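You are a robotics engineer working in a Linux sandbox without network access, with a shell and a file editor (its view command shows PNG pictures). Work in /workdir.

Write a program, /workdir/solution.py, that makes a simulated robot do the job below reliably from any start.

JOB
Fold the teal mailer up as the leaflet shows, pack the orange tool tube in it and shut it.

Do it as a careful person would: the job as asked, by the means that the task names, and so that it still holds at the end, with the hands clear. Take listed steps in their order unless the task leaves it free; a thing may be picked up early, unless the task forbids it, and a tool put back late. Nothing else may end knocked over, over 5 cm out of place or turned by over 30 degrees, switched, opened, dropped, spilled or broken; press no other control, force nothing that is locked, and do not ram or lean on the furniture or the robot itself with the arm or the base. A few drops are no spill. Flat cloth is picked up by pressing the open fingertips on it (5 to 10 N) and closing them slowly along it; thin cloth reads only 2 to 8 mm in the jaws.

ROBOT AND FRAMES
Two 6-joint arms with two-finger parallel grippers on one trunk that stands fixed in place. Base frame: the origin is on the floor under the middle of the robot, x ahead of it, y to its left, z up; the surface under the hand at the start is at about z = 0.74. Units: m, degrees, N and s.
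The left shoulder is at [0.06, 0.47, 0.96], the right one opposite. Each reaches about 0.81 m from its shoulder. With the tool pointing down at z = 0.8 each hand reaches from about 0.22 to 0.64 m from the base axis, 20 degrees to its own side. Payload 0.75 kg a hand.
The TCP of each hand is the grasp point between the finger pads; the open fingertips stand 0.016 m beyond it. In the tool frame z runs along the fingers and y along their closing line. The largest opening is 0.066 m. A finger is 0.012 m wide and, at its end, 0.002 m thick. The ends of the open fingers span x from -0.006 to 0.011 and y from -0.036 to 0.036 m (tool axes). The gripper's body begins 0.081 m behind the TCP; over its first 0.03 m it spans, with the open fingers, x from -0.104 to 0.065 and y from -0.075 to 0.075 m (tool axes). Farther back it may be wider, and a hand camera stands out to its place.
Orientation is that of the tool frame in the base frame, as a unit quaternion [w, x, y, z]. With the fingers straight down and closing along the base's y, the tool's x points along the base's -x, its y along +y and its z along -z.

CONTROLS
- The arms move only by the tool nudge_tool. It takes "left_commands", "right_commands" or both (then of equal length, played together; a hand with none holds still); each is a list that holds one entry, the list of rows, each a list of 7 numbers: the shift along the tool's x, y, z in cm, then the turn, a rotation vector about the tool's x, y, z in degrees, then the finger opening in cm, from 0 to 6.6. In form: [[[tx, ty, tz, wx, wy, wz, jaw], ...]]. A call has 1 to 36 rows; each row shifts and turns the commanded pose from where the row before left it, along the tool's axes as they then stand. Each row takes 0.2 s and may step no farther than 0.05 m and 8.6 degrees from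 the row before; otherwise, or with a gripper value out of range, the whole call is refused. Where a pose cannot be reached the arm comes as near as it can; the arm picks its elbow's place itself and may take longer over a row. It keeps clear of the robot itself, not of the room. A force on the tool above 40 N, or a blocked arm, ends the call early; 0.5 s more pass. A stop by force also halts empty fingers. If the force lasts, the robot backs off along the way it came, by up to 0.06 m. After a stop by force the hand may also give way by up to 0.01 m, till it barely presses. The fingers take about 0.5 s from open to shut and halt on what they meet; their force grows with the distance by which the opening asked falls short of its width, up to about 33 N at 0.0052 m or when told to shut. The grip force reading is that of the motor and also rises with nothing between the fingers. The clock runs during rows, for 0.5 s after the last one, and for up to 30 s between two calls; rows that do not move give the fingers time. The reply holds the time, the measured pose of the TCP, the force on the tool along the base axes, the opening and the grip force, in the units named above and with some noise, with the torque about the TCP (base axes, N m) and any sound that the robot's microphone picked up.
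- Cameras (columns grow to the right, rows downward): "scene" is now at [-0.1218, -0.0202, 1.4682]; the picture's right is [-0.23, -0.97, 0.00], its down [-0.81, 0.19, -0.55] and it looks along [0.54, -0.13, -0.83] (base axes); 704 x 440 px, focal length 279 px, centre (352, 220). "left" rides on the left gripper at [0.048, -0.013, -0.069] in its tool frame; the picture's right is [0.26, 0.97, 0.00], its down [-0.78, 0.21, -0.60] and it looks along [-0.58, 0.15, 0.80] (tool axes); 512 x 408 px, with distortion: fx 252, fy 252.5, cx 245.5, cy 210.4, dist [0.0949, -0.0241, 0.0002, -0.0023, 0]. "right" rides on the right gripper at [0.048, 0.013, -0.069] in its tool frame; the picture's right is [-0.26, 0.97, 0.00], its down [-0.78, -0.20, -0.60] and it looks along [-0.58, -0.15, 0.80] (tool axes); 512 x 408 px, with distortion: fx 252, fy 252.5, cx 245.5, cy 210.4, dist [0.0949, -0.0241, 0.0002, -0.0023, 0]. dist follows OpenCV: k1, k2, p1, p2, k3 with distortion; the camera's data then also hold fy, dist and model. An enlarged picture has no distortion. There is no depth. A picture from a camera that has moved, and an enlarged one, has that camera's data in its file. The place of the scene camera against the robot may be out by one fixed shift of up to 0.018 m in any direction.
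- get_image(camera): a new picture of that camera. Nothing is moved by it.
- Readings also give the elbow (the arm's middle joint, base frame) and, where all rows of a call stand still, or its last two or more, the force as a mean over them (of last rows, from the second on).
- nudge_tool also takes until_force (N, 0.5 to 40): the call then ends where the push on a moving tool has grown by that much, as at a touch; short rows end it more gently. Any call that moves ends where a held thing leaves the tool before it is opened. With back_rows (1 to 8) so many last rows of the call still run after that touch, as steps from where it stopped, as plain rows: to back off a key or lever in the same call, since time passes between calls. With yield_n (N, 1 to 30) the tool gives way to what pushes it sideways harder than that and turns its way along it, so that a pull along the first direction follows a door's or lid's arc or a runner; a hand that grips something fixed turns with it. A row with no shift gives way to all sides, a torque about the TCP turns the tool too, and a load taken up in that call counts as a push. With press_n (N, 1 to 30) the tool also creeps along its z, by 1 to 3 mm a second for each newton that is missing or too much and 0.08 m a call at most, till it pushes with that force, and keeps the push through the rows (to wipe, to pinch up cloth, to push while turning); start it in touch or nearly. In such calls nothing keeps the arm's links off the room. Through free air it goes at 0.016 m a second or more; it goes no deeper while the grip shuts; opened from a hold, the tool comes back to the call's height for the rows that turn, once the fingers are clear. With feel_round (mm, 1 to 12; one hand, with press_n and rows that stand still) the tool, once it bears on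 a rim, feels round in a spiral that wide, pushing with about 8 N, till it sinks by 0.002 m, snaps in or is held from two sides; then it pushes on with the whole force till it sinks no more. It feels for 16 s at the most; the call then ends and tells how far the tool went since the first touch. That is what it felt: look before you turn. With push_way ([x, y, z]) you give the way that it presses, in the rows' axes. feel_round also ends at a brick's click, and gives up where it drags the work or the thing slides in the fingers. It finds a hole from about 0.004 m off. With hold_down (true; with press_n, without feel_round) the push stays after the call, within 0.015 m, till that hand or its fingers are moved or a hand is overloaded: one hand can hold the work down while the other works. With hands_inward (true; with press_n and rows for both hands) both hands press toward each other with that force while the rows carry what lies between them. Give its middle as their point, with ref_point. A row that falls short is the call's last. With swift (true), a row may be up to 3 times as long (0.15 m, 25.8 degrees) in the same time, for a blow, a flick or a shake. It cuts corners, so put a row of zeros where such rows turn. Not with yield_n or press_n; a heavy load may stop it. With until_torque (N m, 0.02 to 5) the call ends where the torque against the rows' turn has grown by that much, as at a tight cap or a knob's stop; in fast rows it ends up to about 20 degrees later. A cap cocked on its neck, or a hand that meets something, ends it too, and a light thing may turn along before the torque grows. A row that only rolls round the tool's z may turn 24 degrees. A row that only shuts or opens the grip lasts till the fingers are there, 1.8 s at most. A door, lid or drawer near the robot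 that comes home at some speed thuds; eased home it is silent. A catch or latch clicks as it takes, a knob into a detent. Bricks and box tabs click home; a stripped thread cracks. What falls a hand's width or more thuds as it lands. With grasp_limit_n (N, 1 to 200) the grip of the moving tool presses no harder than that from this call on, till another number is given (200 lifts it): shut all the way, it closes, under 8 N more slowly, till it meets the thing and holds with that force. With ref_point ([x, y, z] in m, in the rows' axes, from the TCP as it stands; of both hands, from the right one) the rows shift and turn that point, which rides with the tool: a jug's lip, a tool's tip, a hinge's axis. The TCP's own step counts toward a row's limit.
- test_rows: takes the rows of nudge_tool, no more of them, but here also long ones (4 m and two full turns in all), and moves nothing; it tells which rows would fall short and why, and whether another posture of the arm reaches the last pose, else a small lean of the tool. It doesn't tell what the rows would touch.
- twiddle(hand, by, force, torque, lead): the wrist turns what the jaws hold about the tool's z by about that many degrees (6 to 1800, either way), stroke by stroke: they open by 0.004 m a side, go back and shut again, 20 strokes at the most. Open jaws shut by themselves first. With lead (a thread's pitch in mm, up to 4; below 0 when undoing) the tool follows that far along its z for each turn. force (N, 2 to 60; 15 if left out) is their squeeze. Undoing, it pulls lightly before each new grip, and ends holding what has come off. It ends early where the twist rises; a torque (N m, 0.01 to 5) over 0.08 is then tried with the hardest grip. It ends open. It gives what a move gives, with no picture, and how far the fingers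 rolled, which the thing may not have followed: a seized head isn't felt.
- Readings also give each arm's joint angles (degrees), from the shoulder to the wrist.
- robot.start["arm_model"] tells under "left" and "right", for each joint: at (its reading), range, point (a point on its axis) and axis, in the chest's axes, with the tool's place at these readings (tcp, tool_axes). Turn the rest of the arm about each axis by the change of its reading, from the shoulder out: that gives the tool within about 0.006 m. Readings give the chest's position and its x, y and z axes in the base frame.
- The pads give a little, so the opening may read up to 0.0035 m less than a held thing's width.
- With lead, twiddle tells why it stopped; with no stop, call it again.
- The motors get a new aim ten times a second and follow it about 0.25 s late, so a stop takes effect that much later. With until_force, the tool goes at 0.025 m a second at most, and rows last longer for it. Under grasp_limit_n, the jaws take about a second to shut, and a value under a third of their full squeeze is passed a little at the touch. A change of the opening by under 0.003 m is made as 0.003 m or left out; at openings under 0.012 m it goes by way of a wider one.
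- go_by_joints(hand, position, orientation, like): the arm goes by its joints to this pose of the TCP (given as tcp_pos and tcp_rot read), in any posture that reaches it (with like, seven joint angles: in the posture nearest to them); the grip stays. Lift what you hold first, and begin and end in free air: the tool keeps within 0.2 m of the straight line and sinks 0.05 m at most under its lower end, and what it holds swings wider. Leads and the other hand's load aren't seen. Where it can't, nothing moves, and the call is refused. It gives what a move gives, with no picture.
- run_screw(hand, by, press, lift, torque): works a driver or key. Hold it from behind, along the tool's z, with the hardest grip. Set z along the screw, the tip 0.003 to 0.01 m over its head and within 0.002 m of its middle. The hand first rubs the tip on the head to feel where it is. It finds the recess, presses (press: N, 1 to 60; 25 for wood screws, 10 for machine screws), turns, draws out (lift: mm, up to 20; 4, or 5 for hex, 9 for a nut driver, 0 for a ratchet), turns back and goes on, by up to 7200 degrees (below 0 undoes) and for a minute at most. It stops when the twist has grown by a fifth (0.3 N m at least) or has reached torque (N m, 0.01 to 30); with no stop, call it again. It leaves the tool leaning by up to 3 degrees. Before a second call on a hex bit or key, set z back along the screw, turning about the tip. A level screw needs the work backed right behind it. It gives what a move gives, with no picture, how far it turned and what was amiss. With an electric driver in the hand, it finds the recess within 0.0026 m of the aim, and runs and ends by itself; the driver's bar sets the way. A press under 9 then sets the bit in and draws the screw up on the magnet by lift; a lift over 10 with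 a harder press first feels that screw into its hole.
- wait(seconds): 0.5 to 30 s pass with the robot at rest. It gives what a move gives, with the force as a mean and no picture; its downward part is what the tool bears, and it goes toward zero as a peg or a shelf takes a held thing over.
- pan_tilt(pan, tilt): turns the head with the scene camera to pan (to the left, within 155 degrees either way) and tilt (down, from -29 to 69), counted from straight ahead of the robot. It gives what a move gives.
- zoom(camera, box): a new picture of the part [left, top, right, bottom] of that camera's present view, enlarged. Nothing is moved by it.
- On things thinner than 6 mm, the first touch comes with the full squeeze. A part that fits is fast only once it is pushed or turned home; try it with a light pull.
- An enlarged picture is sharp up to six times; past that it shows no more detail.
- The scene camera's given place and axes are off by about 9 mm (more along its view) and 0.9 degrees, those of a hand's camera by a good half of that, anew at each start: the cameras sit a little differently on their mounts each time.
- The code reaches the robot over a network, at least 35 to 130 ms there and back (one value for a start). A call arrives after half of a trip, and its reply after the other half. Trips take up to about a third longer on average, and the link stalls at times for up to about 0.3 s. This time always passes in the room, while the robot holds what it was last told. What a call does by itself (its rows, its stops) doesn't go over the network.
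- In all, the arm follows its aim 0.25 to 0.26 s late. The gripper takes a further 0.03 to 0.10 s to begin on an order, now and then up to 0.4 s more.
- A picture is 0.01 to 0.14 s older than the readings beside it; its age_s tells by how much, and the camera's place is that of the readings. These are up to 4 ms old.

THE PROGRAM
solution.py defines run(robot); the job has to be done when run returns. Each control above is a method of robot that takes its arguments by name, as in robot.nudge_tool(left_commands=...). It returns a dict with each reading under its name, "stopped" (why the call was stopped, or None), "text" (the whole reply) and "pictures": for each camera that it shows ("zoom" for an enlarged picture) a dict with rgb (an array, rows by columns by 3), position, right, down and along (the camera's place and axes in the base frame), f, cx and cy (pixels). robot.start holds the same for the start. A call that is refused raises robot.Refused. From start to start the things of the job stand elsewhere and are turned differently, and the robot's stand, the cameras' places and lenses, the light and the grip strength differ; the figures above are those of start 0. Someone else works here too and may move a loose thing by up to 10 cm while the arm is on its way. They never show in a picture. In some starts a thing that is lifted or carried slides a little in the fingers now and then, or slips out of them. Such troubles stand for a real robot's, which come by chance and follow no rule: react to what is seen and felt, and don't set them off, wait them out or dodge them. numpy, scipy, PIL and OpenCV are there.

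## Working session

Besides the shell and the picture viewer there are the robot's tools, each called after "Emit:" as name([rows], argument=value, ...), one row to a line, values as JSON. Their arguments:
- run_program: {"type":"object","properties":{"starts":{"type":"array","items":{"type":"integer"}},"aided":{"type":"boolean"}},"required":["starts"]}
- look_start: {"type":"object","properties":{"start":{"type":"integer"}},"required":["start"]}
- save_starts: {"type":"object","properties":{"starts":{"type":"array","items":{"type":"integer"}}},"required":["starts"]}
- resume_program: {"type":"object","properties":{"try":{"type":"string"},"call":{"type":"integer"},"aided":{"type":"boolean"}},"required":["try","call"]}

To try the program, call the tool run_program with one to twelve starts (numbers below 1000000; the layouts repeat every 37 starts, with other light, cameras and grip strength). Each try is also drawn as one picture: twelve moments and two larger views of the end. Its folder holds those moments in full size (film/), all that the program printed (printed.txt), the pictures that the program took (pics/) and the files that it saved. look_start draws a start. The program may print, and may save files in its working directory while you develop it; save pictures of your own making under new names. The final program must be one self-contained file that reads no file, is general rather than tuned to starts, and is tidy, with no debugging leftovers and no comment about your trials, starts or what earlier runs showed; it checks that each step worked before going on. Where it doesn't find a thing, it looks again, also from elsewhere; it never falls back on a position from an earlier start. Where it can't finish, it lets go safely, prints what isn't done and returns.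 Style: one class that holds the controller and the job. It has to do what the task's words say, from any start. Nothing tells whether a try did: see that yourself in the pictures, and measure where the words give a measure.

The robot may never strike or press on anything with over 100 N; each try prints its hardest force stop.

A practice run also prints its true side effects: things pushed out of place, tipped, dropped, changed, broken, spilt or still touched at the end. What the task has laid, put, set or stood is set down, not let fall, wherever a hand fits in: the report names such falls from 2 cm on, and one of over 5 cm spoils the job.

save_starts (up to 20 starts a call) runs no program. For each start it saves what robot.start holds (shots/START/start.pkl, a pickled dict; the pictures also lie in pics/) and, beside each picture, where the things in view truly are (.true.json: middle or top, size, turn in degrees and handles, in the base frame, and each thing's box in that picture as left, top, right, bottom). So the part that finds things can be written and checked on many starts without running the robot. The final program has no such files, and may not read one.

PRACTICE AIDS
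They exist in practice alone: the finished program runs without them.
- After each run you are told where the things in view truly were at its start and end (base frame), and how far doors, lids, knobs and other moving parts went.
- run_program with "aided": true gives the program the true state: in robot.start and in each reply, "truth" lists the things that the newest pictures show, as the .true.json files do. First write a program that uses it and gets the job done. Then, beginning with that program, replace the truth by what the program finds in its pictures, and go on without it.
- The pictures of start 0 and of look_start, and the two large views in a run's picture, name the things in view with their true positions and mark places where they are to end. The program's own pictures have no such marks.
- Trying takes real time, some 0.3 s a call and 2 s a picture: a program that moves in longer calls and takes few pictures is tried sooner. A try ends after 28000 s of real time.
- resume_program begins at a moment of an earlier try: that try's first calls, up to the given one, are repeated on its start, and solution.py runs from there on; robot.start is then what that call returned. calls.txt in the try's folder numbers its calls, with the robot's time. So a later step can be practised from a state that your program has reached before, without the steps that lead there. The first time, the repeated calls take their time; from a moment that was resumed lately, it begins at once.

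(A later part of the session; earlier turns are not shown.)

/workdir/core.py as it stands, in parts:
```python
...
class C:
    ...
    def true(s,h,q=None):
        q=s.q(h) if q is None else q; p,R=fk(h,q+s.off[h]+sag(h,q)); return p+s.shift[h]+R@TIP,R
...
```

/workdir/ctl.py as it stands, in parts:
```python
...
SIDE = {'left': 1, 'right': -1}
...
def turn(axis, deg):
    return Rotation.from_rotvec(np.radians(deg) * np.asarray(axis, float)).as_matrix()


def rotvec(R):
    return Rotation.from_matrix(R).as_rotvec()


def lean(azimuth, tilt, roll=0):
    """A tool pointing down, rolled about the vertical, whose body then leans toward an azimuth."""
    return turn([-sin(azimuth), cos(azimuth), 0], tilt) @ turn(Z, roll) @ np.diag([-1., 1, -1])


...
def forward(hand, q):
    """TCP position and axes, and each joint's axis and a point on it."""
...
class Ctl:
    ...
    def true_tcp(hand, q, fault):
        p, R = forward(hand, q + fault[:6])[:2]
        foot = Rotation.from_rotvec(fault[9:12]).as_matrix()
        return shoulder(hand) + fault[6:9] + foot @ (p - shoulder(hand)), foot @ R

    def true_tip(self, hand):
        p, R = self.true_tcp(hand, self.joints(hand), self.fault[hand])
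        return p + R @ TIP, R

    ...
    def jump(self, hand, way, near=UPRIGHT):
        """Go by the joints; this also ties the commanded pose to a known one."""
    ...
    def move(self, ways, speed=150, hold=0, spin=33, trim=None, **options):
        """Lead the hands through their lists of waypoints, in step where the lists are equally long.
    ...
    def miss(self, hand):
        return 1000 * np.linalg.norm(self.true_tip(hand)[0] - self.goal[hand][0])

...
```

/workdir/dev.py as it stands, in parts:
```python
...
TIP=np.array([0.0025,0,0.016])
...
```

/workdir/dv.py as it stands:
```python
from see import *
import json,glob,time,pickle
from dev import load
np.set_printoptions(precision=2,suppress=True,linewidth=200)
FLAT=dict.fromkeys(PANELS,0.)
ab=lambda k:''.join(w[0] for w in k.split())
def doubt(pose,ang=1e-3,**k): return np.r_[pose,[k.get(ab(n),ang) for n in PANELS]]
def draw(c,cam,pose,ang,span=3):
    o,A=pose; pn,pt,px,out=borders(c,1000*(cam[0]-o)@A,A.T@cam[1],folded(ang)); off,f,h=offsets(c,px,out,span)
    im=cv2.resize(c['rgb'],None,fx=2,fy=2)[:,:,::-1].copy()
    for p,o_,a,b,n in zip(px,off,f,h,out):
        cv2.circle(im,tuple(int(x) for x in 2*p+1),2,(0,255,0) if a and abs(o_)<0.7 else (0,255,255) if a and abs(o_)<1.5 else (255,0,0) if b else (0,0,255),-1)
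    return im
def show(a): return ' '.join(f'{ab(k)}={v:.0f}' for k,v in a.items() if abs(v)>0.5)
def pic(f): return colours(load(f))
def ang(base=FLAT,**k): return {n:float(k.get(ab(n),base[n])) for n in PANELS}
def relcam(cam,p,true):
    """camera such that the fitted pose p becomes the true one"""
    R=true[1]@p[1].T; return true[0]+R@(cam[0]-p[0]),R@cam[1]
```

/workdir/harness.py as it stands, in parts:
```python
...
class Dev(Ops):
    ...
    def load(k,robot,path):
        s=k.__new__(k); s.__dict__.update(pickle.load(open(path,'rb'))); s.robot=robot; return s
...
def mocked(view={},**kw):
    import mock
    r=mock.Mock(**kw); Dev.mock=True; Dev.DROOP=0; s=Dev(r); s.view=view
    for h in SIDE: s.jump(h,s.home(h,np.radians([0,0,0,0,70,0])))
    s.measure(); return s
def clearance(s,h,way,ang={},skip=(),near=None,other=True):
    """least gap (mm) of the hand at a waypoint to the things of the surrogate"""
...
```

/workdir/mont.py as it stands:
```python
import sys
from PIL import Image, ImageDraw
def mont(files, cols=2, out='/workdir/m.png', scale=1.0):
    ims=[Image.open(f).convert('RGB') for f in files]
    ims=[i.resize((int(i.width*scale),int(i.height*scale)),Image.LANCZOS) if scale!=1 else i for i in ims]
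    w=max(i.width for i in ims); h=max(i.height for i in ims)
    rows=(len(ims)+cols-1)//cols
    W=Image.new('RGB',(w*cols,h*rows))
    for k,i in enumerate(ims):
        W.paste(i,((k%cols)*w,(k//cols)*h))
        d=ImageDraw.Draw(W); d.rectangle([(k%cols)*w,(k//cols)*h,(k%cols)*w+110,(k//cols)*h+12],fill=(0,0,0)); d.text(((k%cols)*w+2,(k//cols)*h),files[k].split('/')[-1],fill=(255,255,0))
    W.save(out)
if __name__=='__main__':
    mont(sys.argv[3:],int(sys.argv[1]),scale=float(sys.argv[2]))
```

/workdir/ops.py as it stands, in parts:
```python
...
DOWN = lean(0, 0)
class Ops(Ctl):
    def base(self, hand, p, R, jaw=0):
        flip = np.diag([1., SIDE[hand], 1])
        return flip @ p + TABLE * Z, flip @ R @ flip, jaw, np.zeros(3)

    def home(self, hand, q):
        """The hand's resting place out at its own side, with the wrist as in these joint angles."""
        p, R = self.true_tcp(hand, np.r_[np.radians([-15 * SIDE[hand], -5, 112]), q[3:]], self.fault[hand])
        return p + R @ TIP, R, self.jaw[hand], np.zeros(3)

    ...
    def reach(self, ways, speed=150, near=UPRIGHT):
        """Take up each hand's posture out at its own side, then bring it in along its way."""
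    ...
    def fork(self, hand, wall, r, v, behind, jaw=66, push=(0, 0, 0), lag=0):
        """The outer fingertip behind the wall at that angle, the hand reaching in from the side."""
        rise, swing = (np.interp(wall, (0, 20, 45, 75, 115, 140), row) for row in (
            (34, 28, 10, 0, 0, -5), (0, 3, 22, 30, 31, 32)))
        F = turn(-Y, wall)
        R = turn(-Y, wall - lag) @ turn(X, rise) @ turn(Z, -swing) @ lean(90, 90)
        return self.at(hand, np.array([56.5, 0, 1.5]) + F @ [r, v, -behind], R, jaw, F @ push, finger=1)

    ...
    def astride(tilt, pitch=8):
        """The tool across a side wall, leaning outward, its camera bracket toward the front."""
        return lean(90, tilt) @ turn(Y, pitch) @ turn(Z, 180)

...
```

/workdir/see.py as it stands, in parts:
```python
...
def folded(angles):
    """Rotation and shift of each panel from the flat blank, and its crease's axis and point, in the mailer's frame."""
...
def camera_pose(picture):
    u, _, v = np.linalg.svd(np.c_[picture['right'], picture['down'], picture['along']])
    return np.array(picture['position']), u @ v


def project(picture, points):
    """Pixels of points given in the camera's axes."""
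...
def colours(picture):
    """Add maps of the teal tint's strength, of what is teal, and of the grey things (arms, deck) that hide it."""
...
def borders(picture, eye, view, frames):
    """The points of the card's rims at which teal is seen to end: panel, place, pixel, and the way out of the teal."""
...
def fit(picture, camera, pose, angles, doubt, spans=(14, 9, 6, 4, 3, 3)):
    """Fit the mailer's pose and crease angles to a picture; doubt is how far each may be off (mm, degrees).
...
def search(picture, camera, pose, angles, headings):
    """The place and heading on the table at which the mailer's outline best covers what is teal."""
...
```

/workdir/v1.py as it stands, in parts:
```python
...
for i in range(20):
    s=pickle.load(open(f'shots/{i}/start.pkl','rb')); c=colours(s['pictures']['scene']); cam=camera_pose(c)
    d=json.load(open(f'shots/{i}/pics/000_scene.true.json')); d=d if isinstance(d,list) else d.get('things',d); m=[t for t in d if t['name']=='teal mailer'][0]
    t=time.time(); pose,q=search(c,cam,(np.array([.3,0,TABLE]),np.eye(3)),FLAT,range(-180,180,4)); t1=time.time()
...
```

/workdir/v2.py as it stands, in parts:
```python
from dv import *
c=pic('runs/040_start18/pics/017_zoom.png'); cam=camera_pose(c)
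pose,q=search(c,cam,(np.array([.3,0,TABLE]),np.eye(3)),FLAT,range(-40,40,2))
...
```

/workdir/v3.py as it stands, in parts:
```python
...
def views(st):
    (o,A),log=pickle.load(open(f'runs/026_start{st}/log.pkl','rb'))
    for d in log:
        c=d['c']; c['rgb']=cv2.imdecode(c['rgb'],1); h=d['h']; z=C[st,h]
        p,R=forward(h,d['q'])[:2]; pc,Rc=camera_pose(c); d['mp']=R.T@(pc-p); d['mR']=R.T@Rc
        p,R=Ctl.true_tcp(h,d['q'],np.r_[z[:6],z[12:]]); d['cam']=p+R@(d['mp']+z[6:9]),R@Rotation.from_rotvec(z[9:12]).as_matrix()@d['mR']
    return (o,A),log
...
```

View /workdir/m.png

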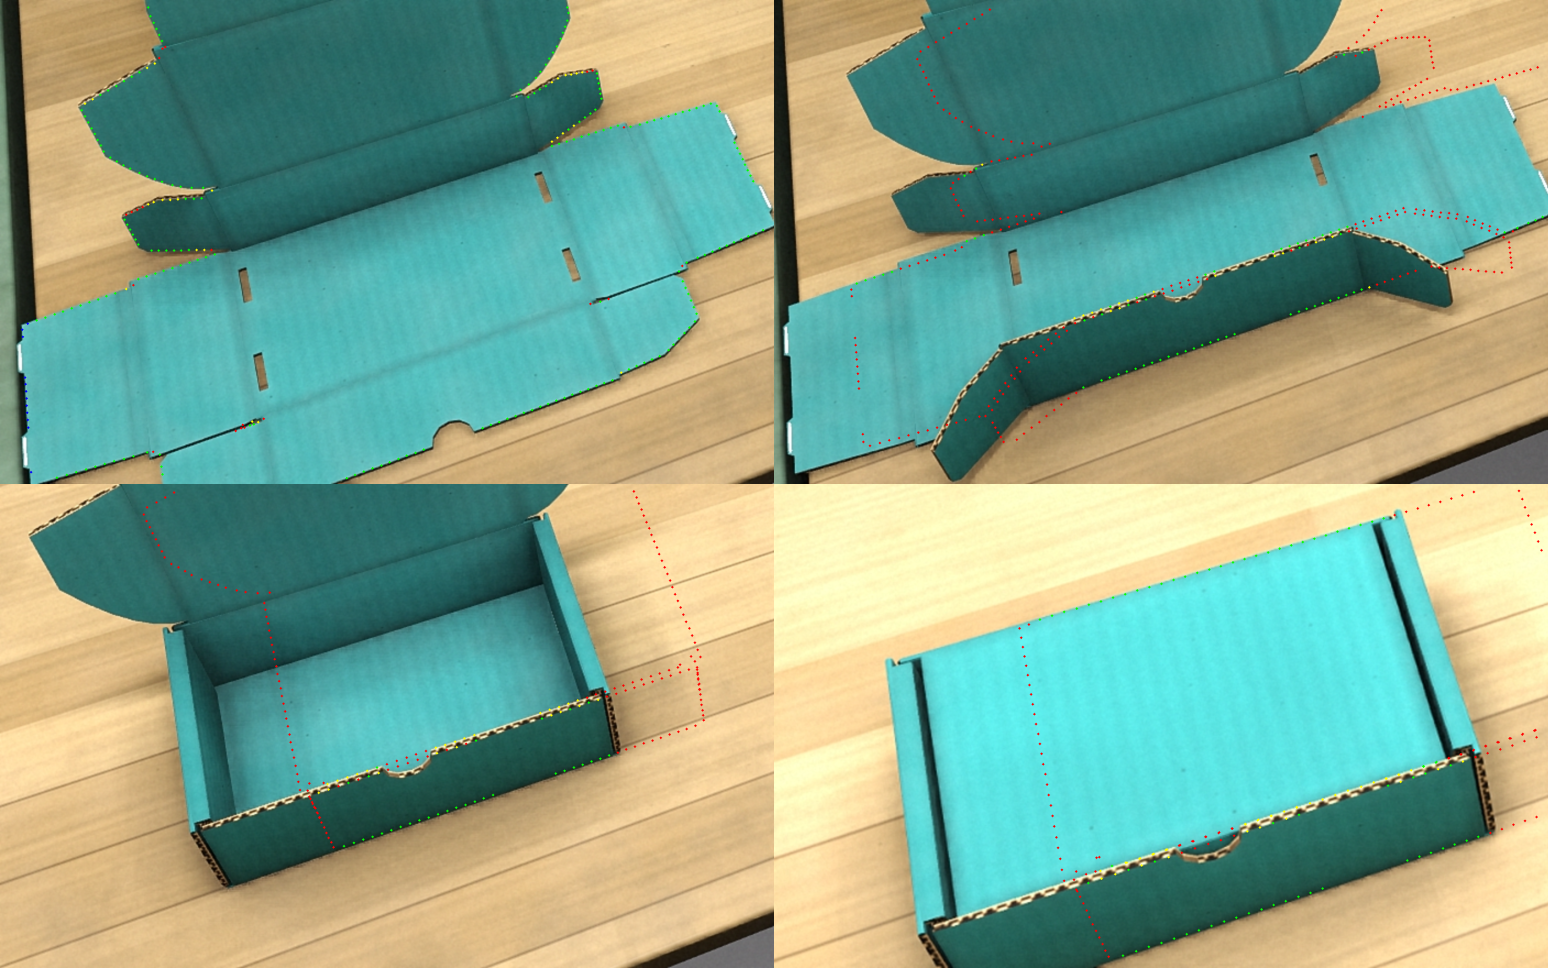

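```bash
cd /workdir; sed -i 's/017_zoom/029_zoom/' v2.py; OMP_NUM_THREADS=1 python v2.py
```

```text
[-0.113 -0.039  1.474] 154.0 75.0
040_start18/pics/100_zoom.png [ 1.652 -0.085 -0.112] [0.02  0.075 0.469] 227.0 44.0 0.04 
   bw=87 l=-1 lfe=-1 lbe=-24 lo=-1 lt=1 li=1 lw=-2 rbe=-24 ro=-1 rt=1 ri=1 rw=-2 
   rwt=1 rbe=-22 rfe=1 lwt=1 lbe=-22 bw=91
040_start18/pics/169_zoom.png [ 2.499 -0.644 -0.103] [-0.057  0.149 -0.375] 330.0 34.0 0.04 
   fw=94 bw=84 l=-2 lfe=-39 lbe=-23 lo=-2 lt=2 li=1 lw=-2 rfe=-39 rbe=-23 ro=-2 rt=2 ri=2 rw=-2 
   rwt=1 rbe=-22 rfe=-40 lwt=1 lbe=-22 bw=91 lfe=-40
047_start18/pics/485_zoom.png [ 3.107 -0.176 -0.032] [-0.002  0.006  0.385] 192.0 24.0 0.03 
   f=90 fw=88 bw=90 l=-1 lfe=89 lbe=90 lo=89 lt=90 li=90 rfe=89 rbe=90 ro=90 rt=90 ri=90 rw=-1 
   riw=96 rwt=84 row=90 rbe=90 rfe=90 liw=86 lwt=94 lbe=91 bw=88 low=90 lfe=90 fw=88
054_start18/pics/625_zoom.png [ 1.825 -0.295  0.009] [-0.034  0.004 -0.261] 198.0 12.0 0.03 
   f=90 fw=88 bw=91 l=90 t=90 lfe=89 lbe=90 lo=90 lt=90 li=90 lw=90 rfe=89 rbe=90 ro=89 rt=90 ri=90 rw=90 
   riw=96 rwt=84 row=90 rbe=90 rfe=90 liw=86 rlw=98 lwt=94 lbe=91 llw=98 tf=1 l=-1 bw=88 low=90 lfe=90 fw=88
```

View /workdir/m.png

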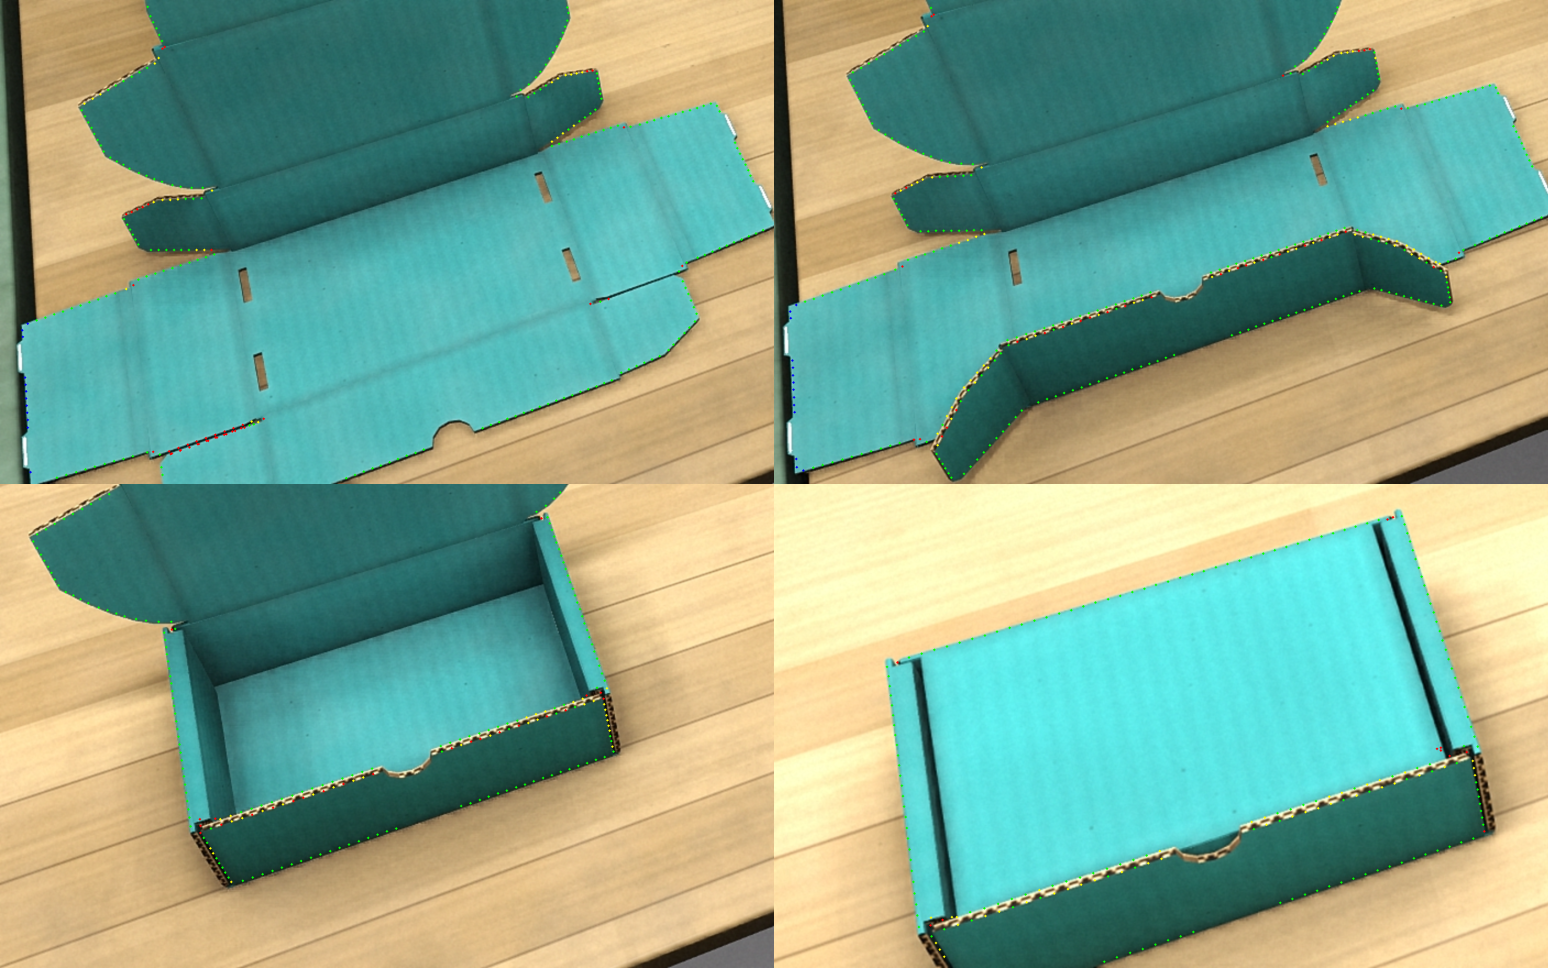

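```bash
cd /workdir
cat > v4.py <<'E'
from v3 import *
S=np.r_[np.radians([.5,1,1,2,2,3]),[.005]*3,np.radians([.5]*3),[.005]*3,np.radians([.5]*3)]  # offsets, foot, mount
RV=lambda v:Rotation.from_rotvec(v).as_matrix()
def cam(z,d):
    p,R=Ctl.true_tcp(d['h'],d['q'],z[:12]); return p+R@(d['mp']+z[12:15]),R@RV(z[15:18])@d['mR']
def raw(z,pose,d):
    p,R=cam(z,d); o,A=p+R@d['rel'][0],R@d['rel'][1]
    return np.r_[1000*(o-pose[0])@pose[1],np.degrees(rotvec(pose[1].T@A))]
def solve(D,pose):
    f=least_squares(lambda z:np.r_[np.ravel([d['W']@raw(z,pose,d) for d in D]),z/S],np.zeros(18),x_scale=S); return f.x,f
def white(d,pose,a=0.3,b=0.05,k=1):
    r=1000*(d['cam'][0]-pose[0])@pose[1]; T=np.eye(6); T[:3,3:]=np.radians(np.cross(np.eye(3),-r).T)
    return np.linalg.inv(np.linalg.cholesky(k*d['C']+T@np.diag([a*a]*3+[b*b]*3)@T.T))
if __name__=='__main__':
  out={}
  for st in(18,4):
    pose,log=views(st)
    for d in log:
        c=colours(d.pop('c')); p,a,met,mis,Cv=fit(c,d['cam'],pose,FLAT,doubt([20,20,20,5,5,5]),(8,5,3,3,3))
        d['n']=sum(met.values()); d['m']=sum(mis.values()); d['C']=Cv[:6,:6]; d['rel']=d['cam'][1].T@(p[0]-d['cam'][0]),d['cam'][1].T@p[1]
    for h in SIDE:
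        D=[d for d in log if d['h']==h and d['n']>80]
        for a,b,k in((.3,.05,1),(.15,.02,.3)):
            for d in D: d['W']=white(d,pose,a,b,k)
            z,f=solve(D,pose); e=np.array([[*(1000*(cam(z,d)[0]-(pose[0]-pose[1]@d['rel'][1].T@d['rel'][0]))),*raw(z,pose,d)] for d in D])
            print(st,h,len(D),'flipped',sum(d['q'][4]<0 for d in D),'chi',f.fun[:-18].std().round(2),e.std(0).round(2),np.degrees(z[:6]).round(1),(1000*z[6:9]).round(1),np.degrees(z[9:12]).round(1),(1000*z[12:15]).round(1),np.degrees(z[15:]).round(1))
        out[st,h]=D,z,pose
  pickle.dump(out,open('cal4.pkl','wb'))
E
OMP_NUM_THREADS=1 python v4.py
```

```text
18 left 42 flipped 0 chi 1.1 [0.89 1.02 0.72 0.38 0.75 0.66 0.14 0.16 0.1 ] [-0.2 -0.3  0.2  1.6  0.1  0.2] [ 1.7  0.1 -0.7] [-0.1  0.3 -0.2] [ 1.5 -5.6 -6.5] [-0.1  0.7  0.1]
18 left 42 flipped 0 chi 2.11 [0.9  1.03 0.73 0.38 0.75 0.66 0.14 0.16 0.1 ] [-0.2 -0.3  0.2  1.6  0.1  0.1] [ 1.7  0.1 -0.7] [-0.1  0.3 -0.2] [ 1.5 -5.6 -6.4] [-0.1  0.7  0.1]
18 right 45 flipped 0 chi 1.12 [0.93 1.19 0.61 0.42 0.75 0.65 0.14 0.15 0.12] [-0.2  0.5 -0.2  1.1 -2.2  5.4] [-8.4 -3.1  0.5] [ 0.4 -0.2 -0.2] [ 3.9  0.3 -4.2] [ 0.2 -0.2  0.1]
18 right 45 flipped 0 chi 2.16 [0.93 1.2  0.61 0.42 0.75 0.65 0.15 0.15 0.11] [-0.2  0.4 -0.2  1.1 -2.2  5.4] [-8.4 -3.2  0.4] [ 0.3 -0.2 -0.2] [ 3.9  0.2 -4.2] [ 0.2 -0.2  0.1]
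4 left 31 flipped 0 chi 1.07 [0.85 0.94 0.54 0.44 0.62 0.53 0.11 0.15 0.09] [-0.2  0.5  0.2  1.8  0.3  5.9] [-0.  -1.8 -0.5] [-0.1 -0.4 -0.2] [-2.3  0.2  2.2] [ 0.  -0.2  0.2]
4 left 31 flipped 0 chi 2.07 [0.87 0.96 0.55 0.44 0.61 0.53 0.11 0.16 0.09] [-0.2  0.5  0.2  1.8  0.3  5.8] [-0.1 -1.7 -0.4] [-0.1 -0.4 -0.2] [-2.4  0.3  2.4] [ 0.  -0.2  0.3]
4 right 44 flipped 0 chi 1.03 [0.71 1.06 0.65 0.45 0.57 0.5  0.17 0.14 0.09] [ 0.2  0.  -0.2 -0.5  1.6 -3.8] [ 5.9 -2.2  0.6] [0.3 0.4 0.2] [ 1.  -0.2  1.5] [-0.5 -0.5 -0.2]
4 right 44 flipped 0 chi 2.02 [0.72 1.06 0.65 0.45 0.57 0.51 0.17 0.14 0.09] [ 0.2 -0.  -0.2 -0.5  1.6 -3.5] [ 5.9 -2.2  0.6] [0.3 0.4 0.2] [ 1.  -0.4  1.5] [-0.5 -0.5 -0.4]
```

```bash
cd /workdir; cat > v5.py <<'E'
from v4 import *
import harness; from harness import *
s=mocked(x=0.29,y=0,yaw=0); s.robot.m.geom('leaflet').pos[0]=0.595
cal=pickle.load(open('cal4.pkl','rb')); d0=cal[18,'left'][0][0]; h='left'
c0=pickle.load(open('shots/18/start.pkl','rb'))['pictures']['left']; c0=colours(c0); hand_mask=cv2.dilate(((c0['rgb'].max(2)<70)&(np.arange(408)[:,None]>170)).astype('u1'),np.ones((9,9)))
W=[]
def add(w,near): W.append((w,s.solve(h,w[0],w[1],near)))
s.origin=np.array([.37,0,.74])
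for p,R in(((-16,10,3),lean(0,0,-168)),((14,22,3),lean(40,4,-3)),((-12,22,3),lean(140,7,183)),((-10,30,3),lean(131,24,89)),((78,144,0),lean(90,15)),((-78,144,0),lean(90,15)),((-5,90,57),lean(95,35,90)),((0,-10,90),lean(90,15,-90)),((50,0,190),lean(90,30,-90))): add(s.at(h,p,R),UPRIGHT)
for s.end in(1,-1):
    for a in(0,0,62,135): add(s.fork(h,a,40,90,2),-UPRIGHT)
    add(s.at(h,(40,100,25),turn(-Y,85)@turn(Z,-32)@lean(90,90)),-UPRIGHT)
s.end=1
for p,t in(((0,207,0),15),((-10,200,3),57),((-26,90,20),4),((-26,90,20),4)): add(s.at(h,p,s.astride(t,8)),-UPRIGHT)
def jac(f): r=f(np.zeros(18)); return np.stack([(f(e*1e-5)-r)/1e-5 for e in np.eye(18)],1)
def tipf(z,q): p,R=Ctl.true_tcp(h,q,z[:12]); return 1000*(p+R@(TIP+[0,.015,0]))
JW=np.vstack([jac(lambda z:tipf(z,q)) for w,q in W])
cost=lambda H:np.sqrt(np.trace(JW@np.linalg.solve(H,JW.T))/len(W))
H0=np.diag(S**-2.)
def info(q,x0=0.32):
    pose=np.array([x0,0,.74]),np.eye(3); d=dict(h=h,q=q,mp=d0['mp'],mR=d0['mR']); cm=cam(np.zeros(18),d); d['cam']=cm
    d['rel']=cm[1].T@(pose[0]-cm[0]),cm[1].T@pose[1]; eye=1000*(cm[0]-pose[0])
    pn,pt,px,out=borders(c0,eye,cm[1],folded(FLAT)); k=hand_mask[px[:,1].astype(int),px[:,0].astype(int)]==0; pt,px,out=pt[k],px[k],out[k]
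    if len(pt)<150: return None,len(pt)
    sl=np.stack([((project(c0,(pt+0.1*a-eye)@cm[1])-px)*out).sum(1)*10 for a in np.eye(3)],1); J=np.c_[sl,np.radians(np.cross(pt,sl))]
    d['C']=np.linalg.inv(0.4*J.T@J); Wt=white(d,pose); J=jac(lambda z:Wt@raw(z,pose,d)); return J.T@J,len(pt)
if __name__=='__main__':
    print('prior',cost(H0),'all of run 26',cost(H0+sum(H for d in cal[18,'left'][0] for H,n in[info(d['q'])] if H is not None)))
    rng=np.random.default_rng(0); C=[]; t=time.time()
    while time.time()-t<150:
        flip=rng.random()<.5; p=np.array([rng.uniform(270,450),rng.uniform(-60,260),rng.uniform(70,220)]).round(-1); a=(np.array([rng.uniform(20,170),rng.uniform(0,65),rng.uniform(-180,180)])/5).round()*5
        w=s.base(h,p/1000,lean(*a),66); g,what,q=clearance(s,h,w,near=UPRIGHT*(-1 if flip else 1),other=False,skip=())
        if q is None or g<40 or abs(q[[3,5]]).max()>150 or abs(q[4])<25 or q[2]<50 or abs(q[4])>100: continue
        H,n=info(np.radians(q))
        if H is not None: C.append((p,a,q,H,n))
    pickle.dump(C,open('cand.pkl','wb')); print(len(C),sum(c[2][4]<0 for c in C))
    for only in(0,1):
        H=H0.copy(); K=[c for c in C if not only or c[2][4]>0]
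        for i in range(10):
            b=min(K,key=lambda c:cost(H+c[3])); H+=b[3]; print(b[0],b[1],b[2],b[4],round(cost(H),2))
E
OMP_NUM_THREADS=1 python v5.py
```

```text
prior 19.457562479814328 all of run 26 0.40635806673226377
11165 1790
[450.   0. 120.] [95. 45. 85.] [-40  38  82 -54  38 -87] 172 8.62
[410. -30.  90.] [165.  55. 110.] [-68  43  85  77  42 124] 151 4.18
[440. 180.  90.] [  45.   50. -155.] [-19  47  72 136 -89 -32] 208 1.27
[450. 130.  70.] [ 145.   60. -115.] [-45  30 124 -16 -35  88] 175 0.73
[280. 170.  90.] [75. 65. -0.] [-22  27 132 -87  64  52] 300 0.6
[290. -60.  90.] [85. 10. 40.] [ -64   46   61   -6   65 -102] 171 0.51
[410. 230.  70.] [ 35.  60. -45.] [ -15   54   71  138 -100 -140] 227 0.46
[290. 140. 140.] [ 165.   50. -125.] [-77   9 131  78  44 -15] 233 0.42
[320. 170.  70.] [ 25.  55. -85.] [-29  45  86 -41  90  73] 173 0.4
[390. 260.  70.] [130.  55. -55.] [-19  18 146  38 -42  -7] 173 0.37
[450.   0. 120.] [95. 45. 85.] [-40  38  82 -54  38 -87] 172 8.62
[410. -30.  90.] [165.  55. 110.] [-68  43  85  77  42 124] 151 4.18
[340. 230.  70.] [  55.   65. -115.] [-12  39 108 -57  81 139] 212 1.42
[410. 150. 130.] [ 165.   35. -120.] [-52  15 114  44  30  33] 233 0.82
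[280. -40.  90.] [25. 20.  5.] [-59  50  54 -20  79 -59] 189 0.65
[390. 200.  90.] [110.  45. -10.] [-24  16 130 -91  30  67] 171 0.57
[380. 150.  80.] [  35.   60. -105.] [-25  52  73 -49  95  94] 150 0.52
[360. 210. 120.] [ 155.   55. -135.] [-54   7 146 134  33 -46] 258 0.48
[330. 130. 140.] [35. 65. 40.] [-28  42  84 -54  95 -51] 153 0.44
[290. -50. 180.] [170.  65. 120.] [-86  37  85  74  66 115] 240 0.41
```

```bash
cd /workdir; python - <<'E'
import json,glob
T={}
for f in glob.glob('shots/1/pics/*.true.json')+glob.glob('shots/7/pics/*.true.json')[:0]:
    d=json.load(open(f)); d=d if isinstance(d,list) else d.get('things',d)
    for t in d: T[t['name']]=t
for k,t in T.items():
    if 'teal' not in k: print(k,{a:b for a,b in t.items() if a not in('name','box')})
E
python mont.py 2 1 runs/055_start1/pics/005_scene.png runs/055_start0/pics/005_scene.png runs/055_start2/pics/005_scene.png runs/055_start4/pics/005_scene.png
```

```text
orange tool tube {'centre': [0.469, 0.235, 0.753], 'size': [0.131, 0.027, 0.027], 'yaw': -21.0, 'tilt': 0, 'foot_top_z': [0.74, 0.767]}
red hose plug {'centre': [0.284, -0.319, 0.747], 'size': [0.015, 0.015, 0.046], 'yaw': 0.0, 'tilt': 90, 'foot_top_z': [0.739, 0.756]}
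```

View /workdir/m.png

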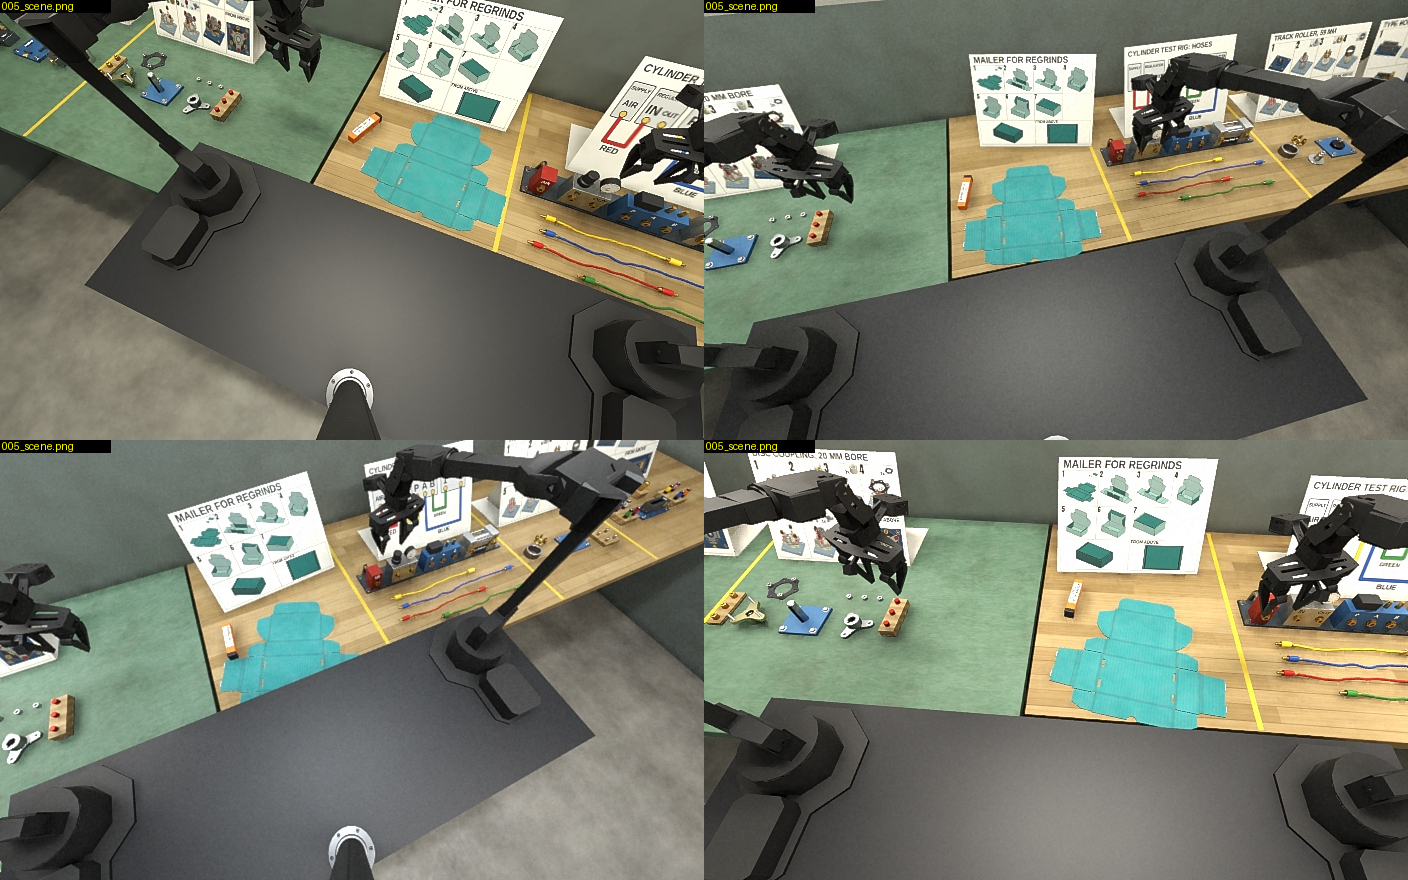

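```bash
cd /workdir; cat > solution.py <<'E'
import sys,time,os; sys.path.insert(0,'/workdir')
from harness import *
def run(robot):
    s=Dev(robot); h='left'
    for k in('right','left'): s.jump(k,s.home(k,np.radians([0,0,0,0,70,0])))
    w=lambda x,y,z,f=0,R=DOWN:(np.array([x,y,TABLE+z]),R,0,-f*Z)
    s.reach({h:[w(.33,.38,.08),w(.33,.38,.01)]})
    for y in np.r_[.38,np.arange(.35,.305,-.005),.29]:
        s.move({h:[w(.33,y,.008),w(.33,y,-.004,6)]},40,2); p=s.true_tip(h)[0]; print(f'{1000*p[1]:.0f}:{1000*(p[2]-TABLE):.1f}',end=' '); s.move({h:[w(.33,y,.008)]})
    robot.zoom(camera='scene',box=[300,60,560,222])
    R=lean(180,35,0)
    s.move({h:[w(.33,.29,.1),w(.52,.2,.08,0,R)]})
    print()
    for x in np.arange(.54,.64,.01):
        s.move({h:[w(x,.2,.08,0,R)]},40,1); print(f'{x:.2f}:{s.miss(h):.0f}',end=' ')
        if s.miss(h)>6: break
    robot.zoom(camera='scene',box=[300,0,560,162])
    s.move({h:[w(.45,.2,.1,0,R)]})
E
```

```text
(no output)
```

Emit:
run_program(starts=[1])

```text
start 1: the program ran to its end; ended at 51 s after 40 calls; force stops 0; side effects: none; picture: runs/056_start1/film.png
truly, at the start (base frame, m): teal mailer middle [0.359, -0.017, 0.741], turned -93.0 degrees; orange tool tube middle [0.469, 0.235, 0.753], turned -21.0 degrees; teal mailer inside top [0.363, -0.017, 0.743], turned -93.0 degrees; teal mailer front wall middle [0.277, -0.013, 0.741], turned to 0.0 degrees (shut 90.0, open 0.0); teal mailer right front ear middle [0.272, -0.127, 0.741], turned to -0.0 degrees (shut 90.0, open 0.0); teal mailer right outer wall middle [0.353, -0.136, 0.741], turned to -0.0 degrees (shut 90.0, open 0.0); teal mailer right wall top middle [0.352, -0.166, 0.741], turned to 0.0 degrees (shut 90.0, open 0.0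); teal mailer right inner wall middle [0.35, -0.196, 0.741], turned to 0.0 degrees (shut 90.0, open 0.0); teal mailer left front ear middle [0.283, 0.102, 0.741], turned to -0.0 degrees (shut 90.0, open 0.0); teal mailer right back ear middle [0.435, -0.135, 0.741], turned to 0.0 degrees (shut 90.0, open 0.0); teal mailer back wall middle [0.442, -0.021, 0.741], turned to -0.0 degrees (shut 90.0, open 0.0); teal mailer left inner wall middle [0.368, 0.162, 0.741], turned to 0.0 degrees (shut 90.0, open 0.0); teal mailer left wall top middle [0.367, 0.133, 0.741], turned to 0.0 degrees (shut 90.0, open 0.0); teal mailer left outer wall middle [0.365, 0.103, 0.741], turned to -0.0 degrees (shut 90.0, open 0.0); teal mailer left back ear middle [0.446, 0.094, 0.741], turned to 0.0 degrees (shut 90.0, open 0.0); red hose plug middle [0.284, -0.319, 0.747], turned 0.0 degrees
truly, at the end (base frame, m): teal mailer middle [0.359, -0.017, 0.741], turned -93.0 degrees; orange tool tube middle [0.469, 0.235, 0.753], turned -21.0 degrees; teal mailer inside top [0.363, -0.017, 0.743], turned -93.0 degrees; teal mailer left inner wall middle [0.368, 0.162, 0.741], turned to 0.0 degrees (shut 90.0, open 0.0); teal mailer left wall top middle [0.367, 0.133, 0.741], turned to 0.0 degrees (shut 90.0, open 0.0); teal mailer left back ear middle [0.446, 0.094, 0.741], turned to 0.0 degrees (shut 90.0, open 0.0); teal mailer left outer wall middle [0.365, 0.103, 0.741], turned to -0.0 degrees (shut 90.0, open 0.0); teal mailer left lid wing middle [0.53, 0.076, 0.741], turned to 0.0 degrees (shut 90.0, open 0.0); teal mailer left front ear middle [0.283, 0.102, 0.741], turned to -0.0 degrees (shut 90.0, open 0.0); yellow hose plug middle [0.374, -0.339, 0.747], turned 0.0 degrees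; blue hose plug middle [0.329, -0.344, 0.747], turned 0.0 degrees; teal mailer back wall middle [0.442, -0.021, 0.741], turned to -0.0 degrees (shut 90.0, open 0.0); red hose plug middle [0.284, -0.319, 0.747], turned 0.0 degrees; teal mailer lid middle [0.523, -0.025, 0.741], turned to -0.0 degrees (shut 90.0, open 0.0); green hose plug middle [0.239, -0.449, 0.747], turned 0.0 degrees; teal mailer front wall middle [0.277, -0.013, 0.741], turned to 0.0 degrees (shut 90.0, open 0.0)
truly, parts that move: teal mailer front wall turns from 90 (shut) to 0 (open) degrees: 0 at the start, 0 to 0 on the way, 0 at the end; teal mailer right front ear turns from 90 (shut) to 0 (open) degrees: -0 at the start, -0 to -0 on the way, -0 at the end; teal mailer right outer wall turns from 90 (shut) to 0 (open) degrees: -0 at the start, -0 to -0 on the way, -0 at the end; teal mailer right wall top turns from 90 (shut) to 0 (open) degrees: 0 at the start, 0 to 0 on the way, 0 at the end; teal mailer right inner wall turns from 90 (shut) to 0 (open) degrees: 0 at the start, 0 to 0 on the way, 0 at the end; teal mailer left front ear turns from 90 (shut) to 0 (open) degrees: -0 at the start, -0 to -0 on the way, -0 at the end; teal mailer right back ear turns from 90 (shut) to 0 (open) degrees: 0 at the start, 0 to 0 on the way, 0 at the end; teal mailer back wall turns from 90 (shut) to 0 (open) degrees: -0 at the start, -0 to -0 on the way, -0 at the end
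381:-0.2 350:-0.2 344:-0.2 339:-0.2 334:-0.3 328:-0.0 323:-0.1 320:-0.1 315:-0.5 310:-4.9 291:-0.3 
0.54:2 0.55:2 0.56:2 0.57:2 0.58:2 0.59:2 0.60:2 0.61:2 0.62:2 0.63:2
```

```bash
cd /workdir; python mont.py 2 1 runs/056_start1/pics/*zoom.png
```

```text
(no output)
```

View /workdir/m.png

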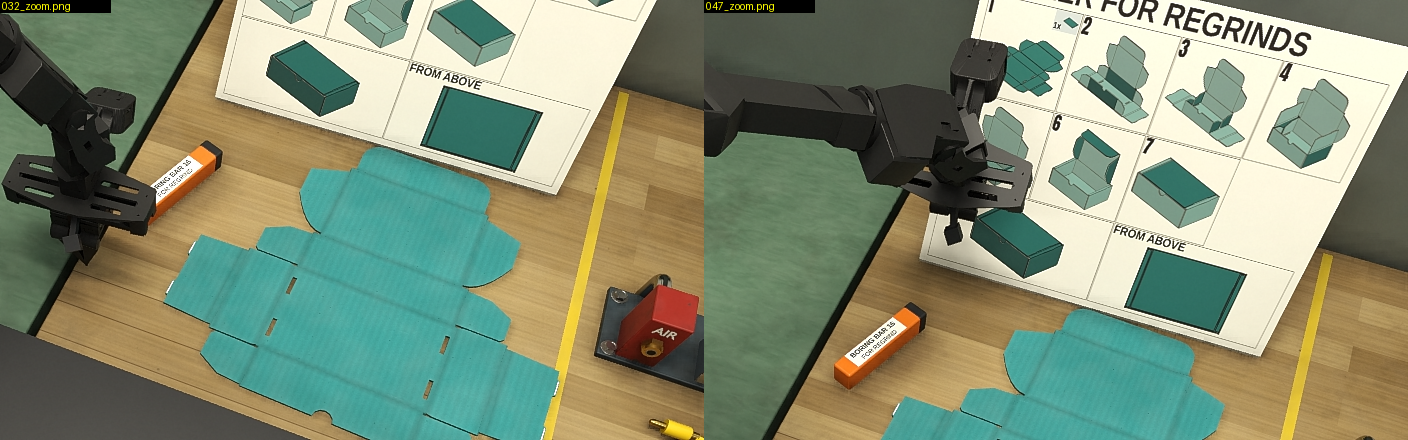

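```bash
cd /workdir
cat > v6.py <<'E'
from v5 import *
import mujoco
m=s.robot.m; m.geom('leaflet').size[1]=0.7
# corner points of the hand, tool frame
B=[((-22,-77,88),(22,77,120)),((-108,-23,110),(-20,23,158)),((42,-25,85),(66,1,110)),((-25,-25,120),(25,25,225)),((-1,-35,0),(10,35,1)),((-27,-59,60),(30,59,88))]
PT=np.array([[x,y,16-d] for lo,hi in B for x in(lo[0],hi[0]) for y in(lo[1],0,hi[1]) for d in(lo[2],hi[2])])/1000
def gap(q):
    p,R=forward(h,q)[:2]; P=1000*(p+PT@R.T-[0,0,TABLE]); x,y,z=P.T
    box=lambda lo,hi:np.linalg.norm(np.maximum(np.maximum(np.array(lo)-P,P-hi),0),axis=1).min()
    return min(z.min()-30,box((420,240,0),(600,700,100)),box((-200,-600,50),(195,600,93)),((560+z*.32-x)*.95).min(),y.min()+10)
def path(a,b):
    (pa,Ra,q),(pb,Rb,qb)=a,b; tw=np.degrees(rotvec(Ra.T@Rb)); n=int(np.linalg.norm(tw)/8)+6
    for k in np.arange(1,n+1)/n:
        try: q2=s.solve(h,pa+(pb-pa)*k,Ra@turn(tw,k),q)
        except Trouble: return False
        if abs(q2-q).max()>.35 or abs(q2[4])<.3 or abs(q2[[3,5]]).max()>2.8 or gap(q2)<30: return False
        q=q2
    return abs(q-qb).max()<.05
C=[c for c in pickle.load(open('cand.pkl','rb')) if c[1][1]<=55 and gap(np.radians(c[2]))>38]; print(len(C),sum(c[2][4]<0 for c in C))
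node=lambda c:(*s.base(h,c[0]/1000,lean(*c[1]))[:2],np.radians(c[2]))
def homeof(c):
    q=np.r_[np.radians([-15,-5,112]),np.radians(c[2][3:])]; return (*s.home(h,q)[:2],q)
H=H0.copy()
for sign,n,ok in((1,3,lambda c:c[4]>270 and c[0][2]>=130),(1,3,lambda c:c[4]>180),(-1,3,lambda c:c[4]>180)):
    if sign<0 or H is None or (H==H0).all(): last=None
    for i in range(n):
        K=sorted([c for c in C if c[2][4]*sign>0 and ok(c)],key=lambda c:cost(H+c[3]))
        b=next(c for c in K if path(node(last) if last else homeof(c),node(c)) and path(homeof(c),node(c))); H=H+b[3]; last=b
        print(b[0],b[1],b[2],b[4],round(gap(np.radians(b[2]))),round(cost(H),2))
E
OMP_NUM_THREADS=1 python v6.py
```

```text
6107 789
[380.  60. 200.] [40. 45.  5.] [-35  42  58 -43  93 -37] 277 40 9.12
[360. 200. 160.] [ 120.   25. -125.] [-38   1 122 -16  35  99] 279 90 4.42
[290.  90. 180.] [145.  55. 130.] [-73   4 132  97  31  73] 274 55 1.47
[340. 240. 120.] [  55.   40. -135.] [-18  18 113 -41  68 139] 185 49 1.02
[320. 220. 200.] [115.  50.  55.] [-27 -15 143 -76  29 -20] 195 124 0.84
[340. 100. 200.] [30. 50. 25.] [-34  37  71 -44  97 -55] 196 70 0.73
[370. 240. 140.] [  45.   50. -130.] [-15  28  97 138 -87 -50] 187 48 0.61
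[380. 190. 110.] [125.  55. -80.] [-32  11 141  38 -31   4] 189 39 0.55
[300. 260. 200.] [100.  55. 100.] [ -9 -13 146 107 -54 122] 203 96 0.52
```

```bash
cd /workdir; cat > v7.py <<'E'
from dv import *
T=[]
for i in range(20):
    s=pickle.load(open(f'shots/{i}/start.pkl','rb')); c=colours(s['pictures']['scene']); cam=camera_pose(c)
    d=json.load(open(f'shots/{i}/pics/000_scene.true.json')); d=d if isinstance(d,list) else d.get('things',d); t=[t for t in d if t['name']=='orange tool tube']
    hsv=cv2.cvtColor(c['rgb'].astype('f4')/255,cv2.COLOR_RGB2HSV)
    m=[t for t in d if t['name']=='teal mailer'][0]; pose,q=search(c,cam,(np.array([.3,0,TABLE]),np.eye(3)),FLAT,range(-40,40,4)); sh=(pose[0]-m['centre'])*[1,1,0]
    g=np.dstack([*np.meshgrid(np.arange(.76,.2,-.002),np.arange(.45,-.35,-.002),indexing='ij'),np.full((280,400),TABLE)])+sh; px=project(c,(g-cam[0])@cam[1]).astype('f4')
    im=cv2.remap(c['rgb'],px[...,0],px[...,1],1); cv2.putText(im,str(i),(3,15),0,.5,(255,0,0),2); T.append(im[:,:,::-1])
    if t:
        l,tp,r,b=map(int,t[0]['box']); H=hsv[tp:b,l:r].reshape(-1,3); o=H[(H[:,0]<45)&(H[:,2]>.3)]; o=o[np.argsort(-o[:,1])[:25]]
        W=hsv[...,1][(hsv[...,0]>20)&(hsv[...,0]<42)&(hsv[...,1]>.25)]; Wh=hsv[(hsv[...,0]>20)&(hsv[...,0]<50)&(hsv[...,1]>.25)]
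        if len(o): print(i,np.median(o,0),'wood',np.median(Wh,0),np.percentile(W,90).round(2),'teal',np.median(hsv[c['teal']>.9],0))
cv2.imwrite('m.png',cv2.resize(np.vstack([np.hstack(T[k:k+5]) for k in range(0,20,5)]),None,fx=.8,fy=.8,interpolation=cv2.INTER_AREA))
E
OMP_NUM_THREADS=1 python v7.py
```

```text
0 [23.83  0.92  0.58] wood [38.92  0.43  0.72] 0.5 teal [175.91   0.54   0.68]
1 [22.37  0.99  0.51] wood [38.73  0.46  0.7 ] 0.52 teal [173.49   0.54   0.65]
2 [27.89  0.74  0.98] wood [38.57  0.39  0.73] 0.45 teal [180.55   0.54   0.69]
3 [22.55  0.84  0.62] wood [34.48  0.45  0.71] 0.51 teal [176.39   0.53   0.59]
4 [33.68  0.69  0.78] wood [37.73  0.43  0.9 ] 0.5 teal [175.6    0.53   0.78]
5 [23.9   0.87  0.55] wood [37.5   0.41  0.67] 0.46 teal [180.65   0.55   0.58]
6 [21.56  0.95  0.74] wood [30.95  0.47  0.73] 0.54 teal [172.33   0.48   0.71]
7 [22.78  0.87  0.66] wood [37.81  0.35  0.77] 0.4 teal [183.83   0.56   0.73]
8 [21.87  0.95  0.49] wood [36.86  0.4   0.64] 0.45 teal [181.4    0.56   0.58]
9 [22.12  0.93  0.6 ] wood [33.85  0.46  0.69] 0.53 teal [175.91   0.51   0.62]
10 [30.17  0.69  0.98] wood [38.18  0.42  0.73] 0.48 teal [177.12   0.54   0.68]
11 [21.62  0.96  0.49] wood [36.    0.43  0.64] 0.49 teal [180.     0.55   0.59]
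12 [23.73  0.87  0.51] wood [36.92  0.44  0.65] 0.51 teal [174.07   0.52   0.58]
13 [24.09  0.92  0.6 ] wood [38.25  0.44  0.66] 0.5 teal [176.51   0.55   0.6 ]
14 [22.96  0.9   0.53] wood [35.41  0.35  0.61] 0.4 teal [187.85   0.6    0.67]
15 [26.67  0.79  0.97] wood [37.38  0.35  0.65] 0.42 teal [185.16   0.6    0.6 ]
16 [22.77  0.98  0.44] wood [37.24  0.46  0.74] 0.52 teal [173.62   0.54   0.6 ]
17 [24.81  0.94  0.55] wood [37.78  0.41  0.69] 0.47 teal [177.93   0.54   0.65]
18 [22.98  0.94  0.59] wood [37.5   0.4   0.85] 0.48 teal [178.67   0.53   0.71]
19 [22.5   0.93  0.53] wood [35.59  0.36  0.61] 0.41 teal [186.8   0.6   0.6]
```

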